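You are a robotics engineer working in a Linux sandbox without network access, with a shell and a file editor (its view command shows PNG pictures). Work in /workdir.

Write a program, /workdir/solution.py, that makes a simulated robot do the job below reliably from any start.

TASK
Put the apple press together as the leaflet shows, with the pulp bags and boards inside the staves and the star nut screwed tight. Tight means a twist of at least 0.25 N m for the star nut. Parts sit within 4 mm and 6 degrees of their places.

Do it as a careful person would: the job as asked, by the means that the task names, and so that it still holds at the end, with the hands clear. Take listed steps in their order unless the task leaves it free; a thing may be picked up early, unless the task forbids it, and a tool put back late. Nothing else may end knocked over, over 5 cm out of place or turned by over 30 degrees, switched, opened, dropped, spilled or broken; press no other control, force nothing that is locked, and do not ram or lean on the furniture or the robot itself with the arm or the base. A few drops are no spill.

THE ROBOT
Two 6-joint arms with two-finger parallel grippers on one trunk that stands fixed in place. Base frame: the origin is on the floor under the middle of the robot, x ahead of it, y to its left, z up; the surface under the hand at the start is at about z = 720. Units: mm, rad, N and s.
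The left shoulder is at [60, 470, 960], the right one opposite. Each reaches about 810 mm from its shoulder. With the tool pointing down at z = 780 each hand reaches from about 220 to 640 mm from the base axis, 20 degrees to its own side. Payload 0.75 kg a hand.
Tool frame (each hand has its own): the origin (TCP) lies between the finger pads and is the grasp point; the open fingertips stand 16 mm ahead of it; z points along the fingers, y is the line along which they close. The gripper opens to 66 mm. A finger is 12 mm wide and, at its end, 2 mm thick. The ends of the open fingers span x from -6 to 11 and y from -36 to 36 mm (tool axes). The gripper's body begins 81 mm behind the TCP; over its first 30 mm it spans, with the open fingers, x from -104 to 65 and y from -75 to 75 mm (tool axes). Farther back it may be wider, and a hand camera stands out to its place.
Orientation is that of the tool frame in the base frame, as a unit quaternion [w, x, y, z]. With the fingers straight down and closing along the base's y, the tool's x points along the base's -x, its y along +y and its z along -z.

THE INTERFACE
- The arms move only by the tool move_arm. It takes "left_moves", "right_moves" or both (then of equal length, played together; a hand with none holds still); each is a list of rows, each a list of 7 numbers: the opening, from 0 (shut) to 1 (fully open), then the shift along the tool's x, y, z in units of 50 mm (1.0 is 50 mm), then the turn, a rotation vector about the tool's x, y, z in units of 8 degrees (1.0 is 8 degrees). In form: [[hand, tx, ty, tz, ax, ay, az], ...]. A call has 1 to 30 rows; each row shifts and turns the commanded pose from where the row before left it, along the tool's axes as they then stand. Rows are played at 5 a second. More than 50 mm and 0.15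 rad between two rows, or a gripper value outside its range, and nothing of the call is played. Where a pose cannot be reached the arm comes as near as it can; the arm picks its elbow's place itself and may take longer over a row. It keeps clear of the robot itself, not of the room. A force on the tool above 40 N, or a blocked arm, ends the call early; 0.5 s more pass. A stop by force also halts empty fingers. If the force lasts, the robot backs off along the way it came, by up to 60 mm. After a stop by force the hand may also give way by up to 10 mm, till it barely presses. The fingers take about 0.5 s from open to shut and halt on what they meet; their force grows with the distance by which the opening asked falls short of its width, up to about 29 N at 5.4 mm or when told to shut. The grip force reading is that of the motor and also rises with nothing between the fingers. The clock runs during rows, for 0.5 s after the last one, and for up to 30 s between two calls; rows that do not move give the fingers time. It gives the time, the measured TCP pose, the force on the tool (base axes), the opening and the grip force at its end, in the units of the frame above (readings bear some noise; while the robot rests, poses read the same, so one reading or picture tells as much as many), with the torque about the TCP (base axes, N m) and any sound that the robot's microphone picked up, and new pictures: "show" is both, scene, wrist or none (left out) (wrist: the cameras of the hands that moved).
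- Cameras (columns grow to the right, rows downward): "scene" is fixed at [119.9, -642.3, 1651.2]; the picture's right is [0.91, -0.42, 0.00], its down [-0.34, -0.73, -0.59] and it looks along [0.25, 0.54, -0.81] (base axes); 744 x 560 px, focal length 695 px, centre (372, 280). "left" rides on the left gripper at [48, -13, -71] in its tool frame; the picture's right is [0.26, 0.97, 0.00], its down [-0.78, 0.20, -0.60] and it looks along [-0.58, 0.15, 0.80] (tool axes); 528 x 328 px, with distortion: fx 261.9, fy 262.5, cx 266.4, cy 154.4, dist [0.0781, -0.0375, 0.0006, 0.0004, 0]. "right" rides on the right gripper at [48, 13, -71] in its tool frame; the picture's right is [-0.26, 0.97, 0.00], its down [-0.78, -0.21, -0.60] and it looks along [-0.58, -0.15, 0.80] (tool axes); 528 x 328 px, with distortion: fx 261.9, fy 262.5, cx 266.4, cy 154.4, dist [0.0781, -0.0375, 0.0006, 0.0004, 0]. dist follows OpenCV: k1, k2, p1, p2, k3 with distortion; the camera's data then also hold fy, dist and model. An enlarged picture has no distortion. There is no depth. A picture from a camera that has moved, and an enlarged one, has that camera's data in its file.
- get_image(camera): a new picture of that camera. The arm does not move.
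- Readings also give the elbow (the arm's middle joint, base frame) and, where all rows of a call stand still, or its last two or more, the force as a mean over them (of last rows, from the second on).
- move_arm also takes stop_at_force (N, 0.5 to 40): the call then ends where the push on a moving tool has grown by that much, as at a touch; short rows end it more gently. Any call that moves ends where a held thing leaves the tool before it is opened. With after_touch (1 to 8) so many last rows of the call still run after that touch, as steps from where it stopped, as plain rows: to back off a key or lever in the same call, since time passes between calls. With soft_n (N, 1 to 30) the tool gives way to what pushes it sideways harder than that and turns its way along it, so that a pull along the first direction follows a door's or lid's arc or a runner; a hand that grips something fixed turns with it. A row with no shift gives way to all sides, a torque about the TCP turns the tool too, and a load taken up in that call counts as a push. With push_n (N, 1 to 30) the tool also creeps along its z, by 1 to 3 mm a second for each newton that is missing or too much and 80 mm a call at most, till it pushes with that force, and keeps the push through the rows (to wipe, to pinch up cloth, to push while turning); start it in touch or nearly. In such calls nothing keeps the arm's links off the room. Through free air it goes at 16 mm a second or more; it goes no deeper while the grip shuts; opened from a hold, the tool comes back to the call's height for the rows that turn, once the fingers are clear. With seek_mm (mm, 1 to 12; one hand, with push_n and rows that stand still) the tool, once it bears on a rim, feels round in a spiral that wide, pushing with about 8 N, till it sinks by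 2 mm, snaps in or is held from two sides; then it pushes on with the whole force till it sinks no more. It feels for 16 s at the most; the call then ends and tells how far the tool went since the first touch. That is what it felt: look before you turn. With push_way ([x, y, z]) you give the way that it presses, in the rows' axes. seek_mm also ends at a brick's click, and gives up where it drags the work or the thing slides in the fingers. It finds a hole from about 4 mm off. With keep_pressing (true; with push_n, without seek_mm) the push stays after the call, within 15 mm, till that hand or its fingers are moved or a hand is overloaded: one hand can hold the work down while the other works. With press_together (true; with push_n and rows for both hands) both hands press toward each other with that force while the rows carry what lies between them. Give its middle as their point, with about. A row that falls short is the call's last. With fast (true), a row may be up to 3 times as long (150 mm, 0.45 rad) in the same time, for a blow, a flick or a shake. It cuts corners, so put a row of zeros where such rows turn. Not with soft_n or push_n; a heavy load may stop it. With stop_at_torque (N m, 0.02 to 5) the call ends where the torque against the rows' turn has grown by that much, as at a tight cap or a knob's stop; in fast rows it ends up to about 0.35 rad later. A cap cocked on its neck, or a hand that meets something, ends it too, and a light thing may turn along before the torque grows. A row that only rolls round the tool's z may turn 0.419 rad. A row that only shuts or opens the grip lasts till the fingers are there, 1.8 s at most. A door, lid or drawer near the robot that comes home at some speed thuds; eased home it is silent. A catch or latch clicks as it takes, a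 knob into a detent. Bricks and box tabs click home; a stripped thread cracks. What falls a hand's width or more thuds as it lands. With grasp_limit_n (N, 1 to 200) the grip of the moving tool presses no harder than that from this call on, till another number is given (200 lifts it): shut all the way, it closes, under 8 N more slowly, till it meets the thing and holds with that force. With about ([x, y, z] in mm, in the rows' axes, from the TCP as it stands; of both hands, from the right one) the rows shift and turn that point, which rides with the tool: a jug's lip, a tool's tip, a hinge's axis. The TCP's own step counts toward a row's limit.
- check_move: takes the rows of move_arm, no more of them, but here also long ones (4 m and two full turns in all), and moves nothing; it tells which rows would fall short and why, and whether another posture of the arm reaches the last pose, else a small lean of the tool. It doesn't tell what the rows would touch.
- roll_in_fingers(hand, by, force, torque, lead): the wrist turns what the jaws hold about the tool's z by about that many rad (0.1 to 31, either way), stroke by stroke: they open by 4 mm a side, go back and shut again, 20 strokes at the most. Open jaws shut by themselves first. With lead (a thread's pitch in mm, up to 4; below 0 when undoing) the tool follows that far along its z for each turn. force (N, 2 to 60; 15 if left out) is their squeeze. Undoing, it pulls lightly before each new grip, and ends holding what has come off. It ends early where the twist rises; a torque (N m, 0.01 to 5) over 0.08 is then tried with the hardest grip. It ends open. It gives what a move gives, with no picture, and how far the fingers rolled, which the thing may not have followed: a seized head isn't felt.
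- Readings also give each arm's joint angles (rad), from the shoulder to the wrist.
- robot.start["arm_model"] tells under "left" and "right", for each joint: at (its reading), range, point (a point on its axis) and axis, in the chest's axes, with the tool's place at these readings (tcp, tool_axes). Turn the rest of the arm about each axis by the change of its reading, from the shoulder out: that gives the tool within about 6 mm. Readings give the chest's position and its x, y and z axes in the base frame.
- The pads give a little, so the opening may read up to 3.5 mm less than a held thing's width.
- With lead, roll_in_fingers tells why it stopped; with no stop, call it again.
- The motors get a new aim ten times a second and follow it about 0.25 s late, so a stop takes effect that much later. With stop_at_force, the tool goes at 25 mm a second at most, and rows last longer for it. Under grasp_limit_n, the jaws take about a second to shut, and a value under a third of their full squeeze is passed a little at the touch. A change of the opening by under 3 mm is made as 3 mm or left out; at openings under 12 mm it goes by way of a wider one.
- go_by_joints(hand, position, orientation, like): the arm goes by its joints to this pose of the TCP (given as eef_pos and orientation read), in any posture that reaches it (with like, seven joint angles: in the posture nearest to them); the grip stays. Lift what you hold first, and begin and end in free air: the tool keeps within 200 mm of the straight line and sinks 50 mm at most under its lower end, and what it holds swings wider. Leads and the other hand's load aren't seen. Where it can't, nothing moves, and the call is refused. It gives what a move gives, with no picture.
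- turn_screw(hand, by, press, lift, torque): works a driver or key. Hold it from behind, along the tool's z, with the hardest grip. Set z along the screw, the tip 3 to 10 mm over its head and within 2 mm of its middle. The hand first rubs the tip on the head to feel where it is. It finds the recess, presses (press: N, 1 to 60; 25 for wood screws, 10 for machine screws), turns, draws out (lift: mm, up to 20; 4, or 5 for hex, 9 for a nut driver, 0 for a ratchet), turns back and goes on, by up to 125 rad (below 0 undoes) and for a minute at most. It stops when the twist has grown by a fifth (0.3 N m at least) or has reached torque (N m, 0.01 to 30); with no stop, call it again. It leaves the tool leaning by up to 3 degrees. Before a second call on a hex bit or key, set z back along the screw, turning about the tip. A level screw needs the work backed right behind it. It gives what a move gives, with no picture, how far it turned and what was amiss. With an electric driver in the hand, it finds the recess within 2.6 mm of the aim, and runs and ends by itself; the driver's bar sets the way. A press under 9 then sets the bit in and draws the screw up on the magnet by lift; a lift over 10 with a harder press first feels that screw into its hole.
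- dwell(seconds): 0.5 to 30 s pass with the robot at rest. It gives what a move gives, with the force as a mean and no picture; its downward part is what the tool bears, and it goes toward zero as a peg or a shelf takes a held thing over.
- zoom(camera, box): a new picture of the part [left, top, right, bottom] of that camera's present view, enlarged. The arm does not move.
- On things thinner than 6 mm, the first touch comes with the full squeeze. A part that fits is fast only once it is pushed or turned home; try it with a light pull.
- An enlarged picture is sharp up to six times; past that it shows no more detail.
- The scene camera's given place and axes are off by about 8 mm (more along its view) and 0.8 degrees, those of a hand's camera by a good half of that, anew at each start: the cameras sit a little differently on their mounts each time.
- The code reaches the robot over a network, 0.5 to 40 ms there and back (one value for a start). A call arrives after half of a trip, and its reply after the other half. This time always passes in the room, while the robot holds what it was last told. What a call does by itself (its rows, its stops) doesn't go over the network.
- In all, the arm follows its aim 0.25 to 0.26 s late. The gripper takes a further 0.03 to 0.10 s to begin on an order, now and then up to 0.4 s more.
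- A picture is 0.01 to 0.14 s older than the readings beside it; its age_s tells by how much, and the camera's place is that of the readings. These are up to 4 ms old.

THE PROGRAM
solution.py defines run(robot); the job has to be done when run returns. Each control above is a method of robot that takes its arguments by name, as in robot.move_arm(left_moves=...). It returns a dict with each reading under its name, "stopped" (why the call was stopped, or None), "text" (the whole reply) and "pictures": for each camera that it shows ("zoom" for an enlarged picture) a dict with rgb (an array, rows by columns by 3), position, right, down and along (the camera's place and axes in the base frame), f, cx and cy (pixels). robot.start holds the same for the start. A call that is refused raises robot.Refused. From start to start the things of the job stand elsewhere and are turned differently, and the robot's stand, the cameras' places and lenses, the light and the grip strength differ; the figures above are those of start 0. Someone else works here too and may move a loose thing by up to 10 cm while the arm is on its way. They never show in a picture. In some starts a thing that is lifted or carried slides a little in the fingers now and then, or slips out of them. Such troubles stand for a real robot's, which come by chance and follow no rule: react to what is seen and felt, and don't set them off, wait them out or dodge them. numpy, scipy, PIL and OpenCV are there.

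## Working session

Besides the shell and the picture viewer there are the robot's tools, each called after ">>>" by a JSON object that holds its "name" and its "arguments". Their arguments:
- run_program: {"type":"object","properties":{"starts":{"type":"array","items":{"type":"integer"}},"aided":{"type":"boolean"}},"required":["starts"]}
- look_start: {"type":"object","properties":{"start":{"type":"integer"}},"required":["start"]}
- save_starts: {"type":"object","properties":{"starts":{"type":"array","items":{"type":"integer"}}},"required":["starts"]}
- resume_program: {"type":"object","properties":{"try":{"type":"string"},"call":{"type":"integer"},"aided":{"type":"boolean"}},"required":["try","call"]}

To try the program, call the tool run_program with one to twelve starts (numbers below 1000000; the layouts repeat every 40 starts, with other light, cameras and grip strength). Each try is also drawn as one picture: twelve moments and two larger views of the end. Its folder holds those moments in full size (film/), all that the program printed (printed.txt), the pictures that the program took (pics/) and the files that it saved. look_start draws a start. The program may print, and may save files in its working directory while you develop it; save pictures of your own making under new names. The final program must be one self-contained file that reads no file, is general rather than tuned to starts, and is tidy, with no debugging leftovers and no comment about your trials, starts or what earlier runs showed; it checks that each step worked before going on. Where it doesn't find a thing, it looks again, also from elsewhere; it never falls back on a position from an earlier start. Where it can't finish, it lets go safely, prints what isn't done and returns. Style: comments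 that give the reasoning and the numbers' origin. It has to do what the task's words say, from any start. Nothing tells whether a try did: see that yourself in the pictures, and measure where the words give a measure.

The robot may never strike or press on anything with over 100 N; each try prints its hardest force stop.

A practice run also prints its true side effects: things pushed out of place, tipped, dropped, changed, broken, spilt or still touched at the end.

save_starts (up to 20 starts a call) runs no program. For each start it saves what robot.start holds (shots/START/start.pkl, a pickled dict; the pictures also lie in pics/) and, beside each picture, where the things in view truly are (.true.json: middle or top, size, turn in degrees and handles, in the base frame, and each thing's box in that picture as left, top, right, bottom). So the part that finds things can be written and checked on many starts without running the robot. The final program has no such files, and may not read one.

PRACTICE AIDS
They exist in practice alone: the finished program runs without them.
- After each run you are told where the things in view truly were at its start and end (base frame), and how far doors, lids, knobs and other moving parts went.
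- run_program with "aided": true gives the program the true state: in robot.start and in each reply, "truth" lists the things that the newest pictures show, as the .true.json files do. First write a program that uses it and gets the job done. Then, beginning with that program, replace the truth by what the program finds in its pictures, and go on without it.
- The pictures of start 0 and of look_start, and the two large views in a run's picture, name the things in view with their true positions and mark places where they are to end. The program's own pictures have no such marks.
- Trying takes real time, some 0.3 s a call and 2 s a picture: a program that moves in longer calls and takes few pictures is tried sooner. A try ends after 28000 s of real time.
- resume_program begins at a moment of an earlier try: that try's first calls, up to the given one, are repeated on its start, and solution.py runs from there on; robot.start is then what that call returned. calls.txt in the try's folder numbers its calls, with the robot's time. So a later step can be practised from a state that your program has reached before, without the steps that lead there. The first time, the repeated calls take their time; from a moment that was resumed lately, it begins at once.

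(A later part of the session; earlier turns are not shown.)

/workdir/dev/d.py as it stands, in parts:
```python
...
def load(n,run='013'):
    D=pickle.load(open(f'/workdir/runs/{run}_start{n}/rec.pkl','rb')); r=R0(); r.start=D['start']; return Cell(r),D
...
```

```bash
cd /workdir && sed -n 215,290p runs/088_start69/calls.txt | awk '{printf "%s:%s:%s  ",$1,$2,substr($4,1,4)} NR%10==0{print ""}'; echo; sed -n 130,293p src/p75_hands.py; python - <<'E'
import glob,cv2,numpy as np,json
fs=sorted(glob.glob('/workdir/runs/088_start69/pics/*_zoom.png'),key=lambda p:int(p.split('/')[-1].split('_')[0]))
ims=[]
for p in fs:
    n=int(p.split('/')[-1].split('_')[0])
    if 103<=n<=275:
        j=json.load(open(p[:-3]+'json'))
        if j['position'][2]>1500:
            im=cv2.resize(cv2.imread(p),(240,200)); cv2.putText(im,str(n),(4,20),0,.7,(0,255,255),2); ims.append(im)
print(len(ims))
ims+=[np.zeros_like(ims[0])]*(-len(ims)%8)
cv2.imwrite('/tmp/s69.jpg',np.vstack([np.hstack(ims[i:i+8]) for i in range(0,len(ims),8)]))
E
```

```text
215:280.6:move  216:281.9:move  217:283.9:move  218:283.9:zoom  219:283.9:zoom  220:287.7:move  221:287.7:zoom  222:287.7:zoom  223:289.9:move  224:290.0:zoom  
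225:290.0:zoom  226:291.8:move  227:293.5:move  228:294.7:move  229:294.7:zoom  230:294.7:zoom  231:295.7:move  232:297.0:move  233:297.0:zoom  234:297.1:zoom  
235:303.7:move  236:304.4:go_b  237:311.0:move  238:312.1:move  239:312.1:zoom  240:312.1:zoom  241:312.2:zoom  242:313.5:move  243:314.8:move  244:316.5:move  
245:317.9:move  246:319.8:move  247:321.9:move  248:321.9:zoom  249:322.0:zoom  250:328.9:move  251:332.6:move  252:332.6:zoom  253:332.6:zoom  254:332.7:zoom  
255:334.4:move  256:334.4:zoom  257:334.4:zoom  258:334.5:zoom  259:335.8:move  260:335.8:zoom  261:335.9:zoom  262:335.9:zoom  263:337.0:move  264:338.3:move  
265:338.3:zoom  266:338.3:zoom  267:338.4:zoom  268:340.0:move  269:340.8:go_b  270:347.3:move  271:347.3:zoom  272:347.4:zoom  273:347.4:zoom  274:348.7:move  
275:350.1:move  276:351.4:move  277:353.5:move  278:355.6:move  279:355.6:zoom  280:355.7:zoom  281:360.3:move  282:360.3:zoom  283:360.3:zoom  284:363.0:move  
285:363.0:zoom  286:363.0:zoom  287:363.0:zoom  288:364.4:move  289:364.4:zoom  290:364.4:zoom  
        """Go to a tool pose, the other arm drawing back if it stands too near that or an empty hand's way on."""
        postures, other = arm.joints_for(np.array([T] + [T @ shift(z=BACK)] * (not arm.load))), self.other(arm)
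        if Placed([s for q in postures for s in arm.with_load(q)]).gap(Placed(other.solids()), 35) < 35:
            self.go(other, HOME)
        self.go(arm, postures[0])
        arm.expect(T, 25)

    def bring(self, arm, T, onward, point, within, tries):
        """Home in on the tool pose T till a point (tool axes) is so near its line towards the pose `onward`.

        Returns how near it came.
        """
        way = unit(onward[:3, 3] - T[:3, 3])
        for k in range(tries + 1):
            arm.expect(T, 14)
            miss = apply(arm.tool, point) - apply(T, point)
            aside = np.linalg.norm(np.cross(miss, way))
            if (aside < within * (1 + 0.25 * max(k - 3, 0)) and abs(miss @ way) < 2.5) or k == tries:
                return aside
            arm.home_in(T, onward)

    def hover(self, arm, T, opening, thing, leeway):
        """Go to a tool pose near a thing.  Returns whether that is still within `leeway` (mm, degrees) of its place."""
        if abs(arm.opening - opening) > 3:
            arm.set_opening(opening)
        arm.anchor()
        self.approach(arm, T)
        planned = thing.T
        if not (self.look_in_hand(thing.holder) if thing.holder else
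                self.look(thing, [spread((1, 1, 0.3), (0.3, 0.3, 1)), spread((6, 6, 1), (1, 1, 8))])):
            raise Lost(thing)
        return (np.array(apart(thing.T, planned)) < leeway).all()

    def reach(self, transfer):
        """Bring the open fingers round a thing.  Returns False if it is no longer where the plan took it to be."""
        arm, thing = transfer.arm, transfer.source.thing
        opening = min(transfer.width + 2 * transfer.source.room, FULL_OPENING)
        if not self.hover(arm, thing.T @ transfer.grasp @ shift(z=-BACK), opening, thing, (6, 8)):
            return False
        # The hand is put in line while its fingertips are still short of the thing, and once more round it.
        for short, within in ((26, 1.5), (0, 2.0)):
            tool = thing.T @ transfer.grasp
            arm.glide(tool @ shift(z=-short), speed=0.35)
            self.bring(arm, tool @ shift(z=-short), tool @ shift(z=10), PAD, within, 3)
        return True

    def take(self, transfer):
        arm, berth, thing = transfer.arm, transfer.source, transfer.source.thing
        if not self.reach(transfer):
            return False
        if not arm.pinch(transfer.width):
            self.let_go(arm, transfer.width + 2 * berth.room)
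            raise Lost(thing)
        giver = thing.holder
        self.hold(arm, thing)
        if giver:
            giver.load = None
            self.let_go(giver, giver.gripped + 20)
        # Pinched askew, it may or may not turn square to the pads.
        askew = math.degrees(math.acos(np.abs(transfer.grasp[:3, 1]).max()))
        thing.loosen(spread(0, (0, 0, 0.6 * askew)), thing.T @ pose(apply(transfer.grasp, PAD)))
        arm.glide(*[w @ arm.tool for w in berth.way], speed=0.35)
        return True

    def hold(self, arm, thing):
        """The pads centre the thing and turn it square to them; along them it may be anywhere near."""
        arm.load, arm.gripped = thing, arm.width
        thing.put(thing.T, spread(0, 0), arm)
        thing.loosen(spread((2, 1.2, 2), (1.5, 3, 2)), arm.tool @ shift(*PAD))

    # Putting down.

    def let_go(self, arm, opening):
        if arm.load:
            arm.load.put(arm.load.T, spread(1, 1))
        arm.load = None
        arm.set_opening(opening)
        arm.glide(arm.tool @ shift(z=-BACK), gain=0)

    def arrive(self, transfer):
        """Bring the held thing to just over the mouth of its berth.  Returns False if the plan no longer holds."""
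        arm, berth, thing = transfer.arm, transfer.target, transfer.arm.load

        def tool(way):
            return way @ transfer.goal @ inv(thing.local)

        def steady():
            """Whether the thing is seen, and sits in the fingers much as the plan took it to."""
            if not self.look_in_hand(arm):
                self.watch(arm, points, postures, thing, anew=True)
                if not self.look_in_hand(arm):
                    raise Lost(thing)
            return (np.array(apart(inv(thing.local), transfer.grasp)) < (4, 4)).all()

        low, high = berth.way[0], berth.way[-1]
        postures = [arm.joints_for(tool(w)) for w in berth.way + [shift(z=60) @ high]]
        postures += self.sweep(arm, tool(np.eye(4)), transfer.goal, berth.stroke)
        points = np.r_[samples(thing, low @ transfer.goal), samples(thing, high @ transfer.goal)]
        self.watch(arm, points, postures, thing)
        self.check_pan()
        if (np.array(apart(self.pan.T, berth.landmark)) > (5, 4)).any():
            return False
        if berth.seat:
            transfer.goal = self.pan.T @ inv(berth.landmark) @ transfer.goal
        self.approach(arm, tool(high))
        if not steady():
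            return False
        arm.glide(*[tool(w) for w in berth.way[::-1]], speed=0.35, gain=0.4)
        within = berth.seat.within if berth.seat else 3
        if steady() and self.bring(arm, tool(low), tool(np.eye(4)), thing.local[:3, 3], within, 6) < within + 1.2:
            return True
        arm.glide(*[w @ inv(low) @ arm.tool for w in berth.way[1:]], speed=0.35, gain=0)
        return False

    def sink(self, arm, goal, height):
        """Push the held thing down, by its command, till it would be so high over the pose `goal` or is held up."""
        while True:
            left = arm.load.T[2, 3] - goal[2, 3] - height
            step = min(left, PRESS - arm.lead)
            if step > 1:
                arm.nudge(*[-Z * s for s in np.linspace(0, step, math.ceil(step / 3) + 1)[1:]])
            if step <= 1 or step == left:
                return arm.load.T[2, 3] - goal[2, 3]

    def enter(self, arm, goal, mouth):
        """Get the held thing through the mouth of its seat.  Returns whether it went in.

        Where it catches, the soft arm presses it on the rim with some 7 N while a small circle finds the opening.
        """
        height = self.sink(arm, goal, max(mouth - 11, 0))
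        for radius in (2.5, 3.5):
            if height > mouth - 5.5:
                arm.nudge(*[radius * (rot(Z * rad(a)) @ X) for a in range(0, 361, 45)], np.zeros(3))
                height = arm.load.T[2, 3] - goal[2, 3]
        return height <= mouth - 5.5

    def sweep(self, arm, T, nut, angle):
        """Postures all through a stroke from the tool pose T, and drawn back from those."""
        return [arm.joints_for(wound(T, nut, a) @ shift(z=z))
                for a in np.arange(0, angle + 0.01, rad(30)) for z in (0, -BACK)]

    def wind(self, arm, T, nut, angle, pace=7, **options):
        """Take the tool from pose T round a nut at that pose, at so many degrees a row."""
        poses = [wound(T, nut, angle * share) for share in eased(abs(angle) / rad(pace))]
        arm.follow(list(arm.joints_for(np.array(poses))), **options)

    def deliver(self, transfer, leeway):
        """Put the held thing down within `leeway` (mm, degrees) of its berth.  Returns False if it is still held."""
        if not self.arrive(transfer):
            return False
        arm, berth, thing, goal = transfer.arm, transfer.target, transfer.arm.load, transfer.goal
        mouth = berth.seat.mouth if berth.seat else 0
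        if not mouth or self.enter(arm, goal, mouth):
            # Pressed hard, the arm would give way sideways and drag the thing along.
            if self.sink(arm, goal, -1.0) > 2.5 and mouth:
                self.sink(arm, goal, -2.0)
            if berth.stroke:
                self.wind(arm, shift(z=-2) @ goal @ inv(thing.local), goal, berth.stroke, gain=0)
            if self.look_in_hand(arm) and (misfit(thing, goal) < leeway).all():
                self.let_go(arm, arm.gripped + 1 + 2 * berth.room)
                return True
        rise = shift(z=goal[2, 3] - thing.T[2, 3])
        arm.glide(*[w @ rise @ arm.tool for w in berth.way], speed=0.3, gain=0)
        return False
0Traceback (most recent call last):
  File "<stdin>", line 11, in <module>
IndexError: list index out of range
```

View /tmp/s69.jpg

```text
The path /tmp/s69.jpg does not exist. Please provide a valid path.
```

```bash
cd /workdir && python - <<'E'
import glob,cv2,numpy as np,json
R='/workdir/runs/088_start69'
fs=sorted(glob.glob(R+'/pics/*_zoom.png'),key=lambda p:int(p.split('/')[-1].split('_')[0]))
zs=[int(l.split()[0]) for l in open(R+'/calls.txt') if l.split()[-1]=='zoom']
print(len(fs),len(zs))
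ims=[]
for p,n in zip(fs,zs):
    if 114<=n<=164:
        j=json.load(open(p[:-3]+'json')); print(n,p.split('/')[-1],j['position'])
        im=cv2.resize(cv2.imread(p),(270,230)); cv2.putText(im,str(n),(4,20),0,.7,(0,255,255),2); ims.append(im)
ims+=[np.zeros_like(ims[0])]*(-len(ims)%7)
cv2.imwrite('/tmp/s69.jpg',np.vstack([np.hstack(ims[i:i+7]) for i in range(0,len(ims),7)]))
E
```

```text
515 515
114 137_zoom.png [285.9, -880.2, 1429.0]
115 138_zoom.png [484.0, 54.1, 1083.3]
116 139_zoom.png [596.8, -216.3, 903.8]
120 143_zoom.png [285.9, -880.2, 1429.0]
121 144_zoom.png [484.0, 54.0, 1083.1]
122 145_zoom.png [572.6, -222.8, 890.4]
124 147_zoom.png [285.9, -880.2, 1429.0]
125 148_zoom.png [484.0, 54.1, 1083.0]
126 149_zoom.png [597.5, -218.1, 906.1]
128 152_zoom.png [285.9, -880.2, 1429.0]
129 153_zoom.png [484.0, 54.1, 1083.0]
130 154_zoom.png [570.7, -220.2, 869.3]
131 155_zoom.png [570.7, -220.2, 869.3]
134 158_zoom.png [285.9, -880.2, 1429.0]
135 159_zoom.png [484.0, 54.1, 1083.0]
136 160_zoom.png [571.2, -224.0, 885.7]
138 162_zoom.png [285.9, -880.2, 1429.0]
139 163_zoom.png [484.0, 54.2, 1083.0]
140 164_zoom.png [598.5, -218.1, 907.4]
144 168_zoom.png [285.9, -880.2, 1429.0]
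145 169_zoom.png [483.9, 54.0, 1082.9]
146 170_zoom.png [574.4, -222.7, 890.2]
148 173_zoom.png [285.9, -880.2, 1429.0]
149 174_zoom.png [483.9, 54.0, 1082.9]
150 175_zoom.png [581.5, -243.8, 905.1]
151 176_zoom.png [581.5, -243.8, 905.2]
152 177_zoom.png [285.9, -880.2, 1429.0]
153 178_zoom.png [483.9, 54.1, 1082.9]
154 179_zoom.png [581.4, -243.6, 905.7]
156 181_zoom.png [285.9, -880.2, 1429.0]
157 182_zoom.png [483.9, 54.1, 1082.9]
158 183_zoom.png [580.7, -237.5, 917.2]
159 184_zoom.png [580.7, -237.6, 917.2]
161 186_zoom.png [285.9, -880.2, 1429.0]
162 187_zoom.png [483.9, 54.1, 1082.9]
163 188_zoom.png [574.0, -213.4, 895.2]
164 189_zoom.png [573.9, -213.4, 895.0]
```

View /tmp/s69.jpg

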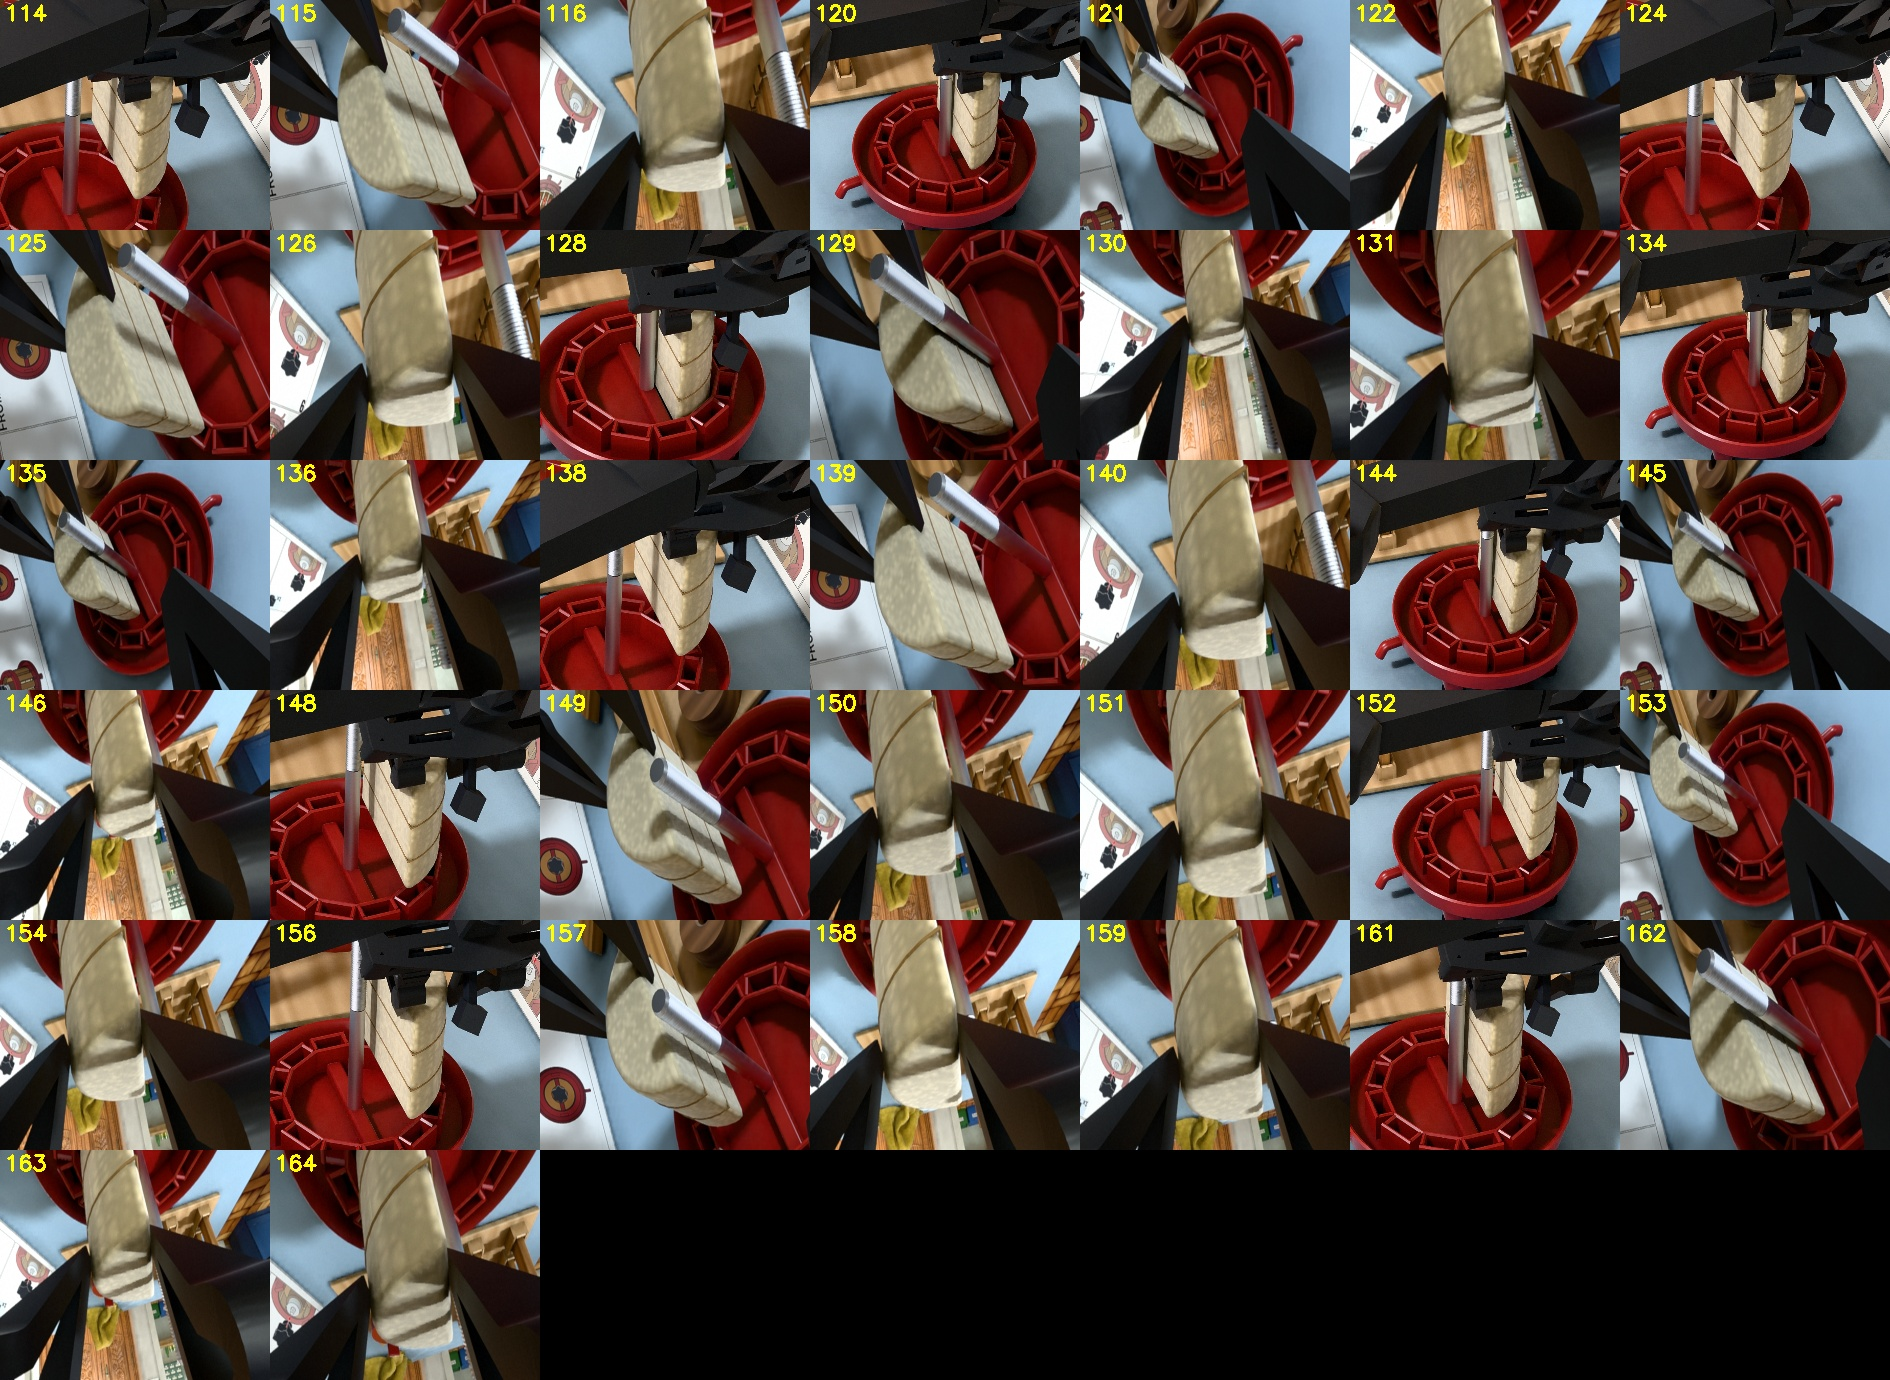

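```bash
cd /workdir && python - <<'E'
import glob,cv2,numpy as np,json
num=lambda p:int(p.split('/')[-1].split('_')[0])
cols=[]
for s in range(60,70):
    fs=sorted(glob.glob(f'runs/088_start{s}/pics/*_zoom.png'),key=num)
    sc=json.load(open(f'runs/088_start{s}/pics/000_scene.json'))['position']
    scene=[p for p in fs if np.allclose(json.load(open(p[:-3]+'json'))['position'],sc,atol=1)]
    c=np.vstack([cv2.resize(cv2.imread(p),(200,200)) for p in [scene[-1]]+[p for p in fs if p not in scene][-2:]])
    cv2.putText(c,str(s),(4,20),0,.7,(0,255,255),2); cols.append(c)
cv2.imwrite('/tmp/ends.jpg',np.hstack(cols))
fs=sorted(glob.glob('runs/088_start60/film/*.png')); print(fs[-3:],cv2.imread(fs[0]).shape)
im=[cv2.imread(f) for f in fs]
h,w=im[0].shape[:2]
row=[cv2.resize(i,(500,375)) for i in (im[0],im[-3],im[-2],im[-1])]
cv2.imwrite('/tmp/ends.jpg',np.vstack([np.hstack(cols),np.hstack(row)]))
E
```

```text
['runs/088_start60/film/09_996s.png', 'runs/088_start60/film/10_1225s.png', 'runs/088_start60/film/11_1369s.png'] (400, 640, 3)
```

View /tmp/ends.jpg

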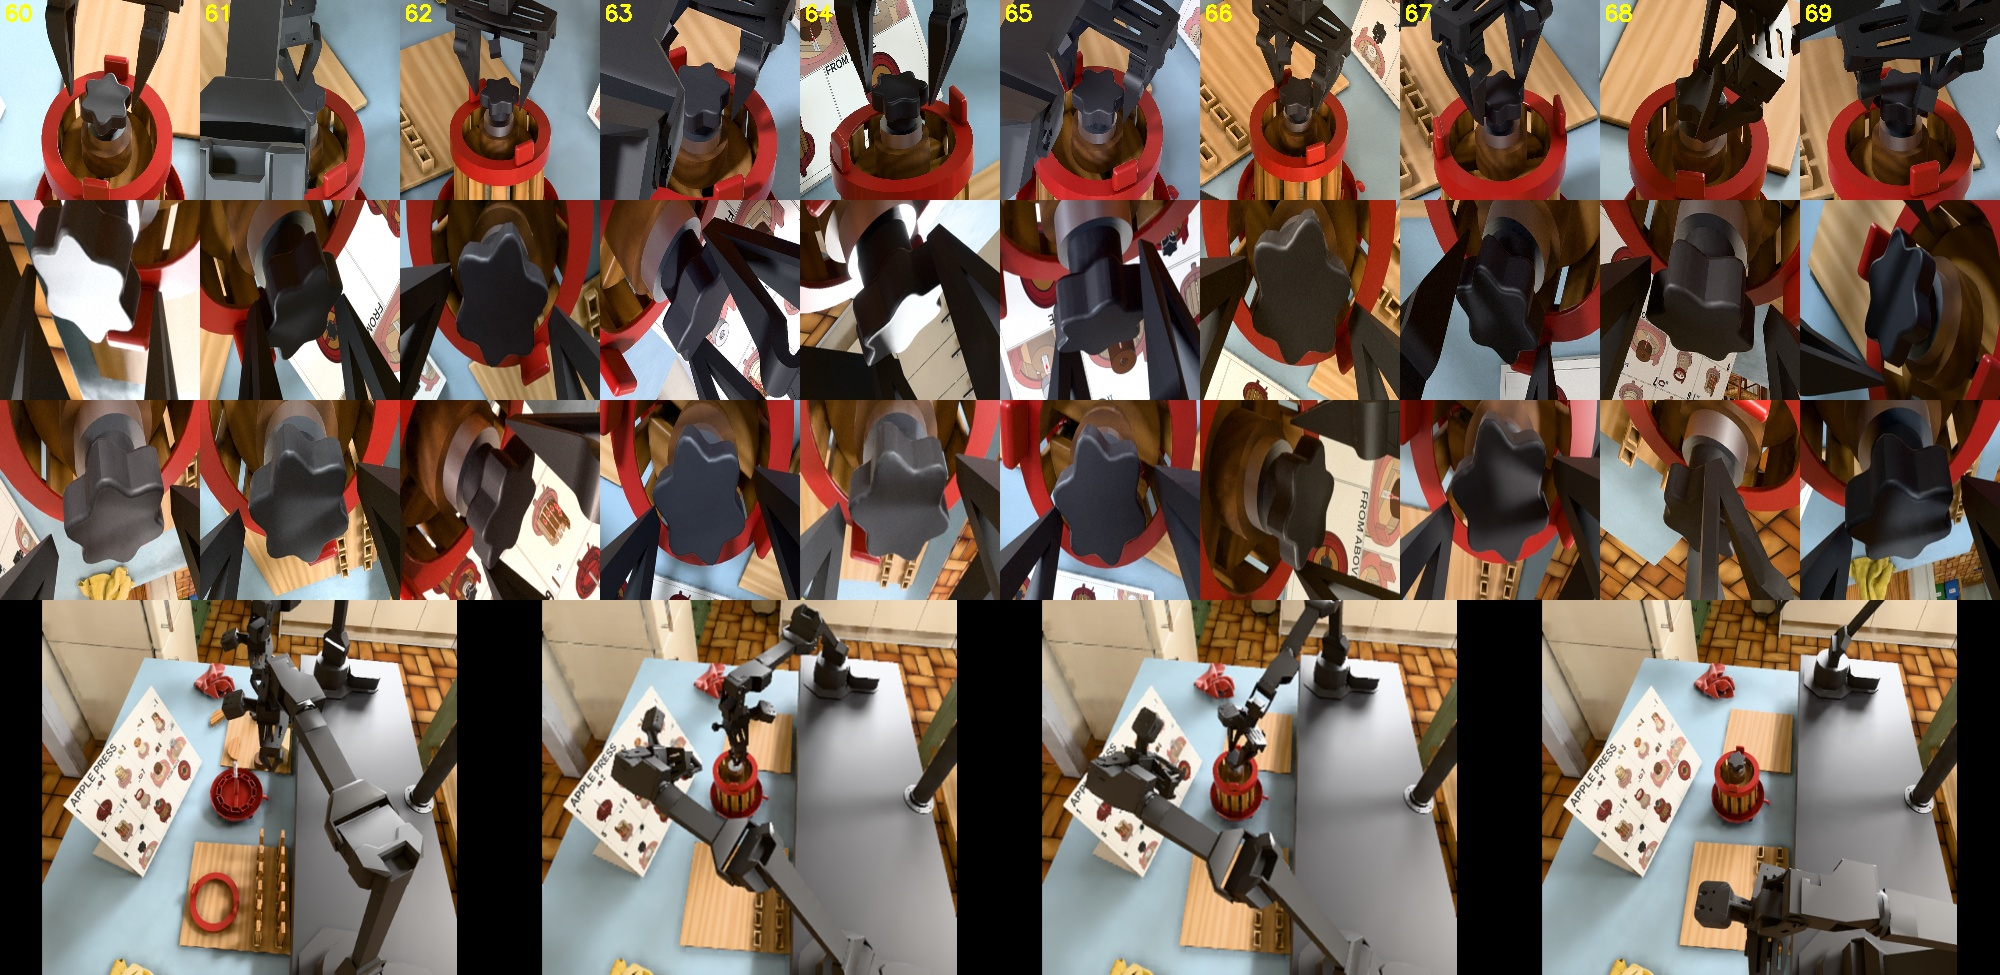

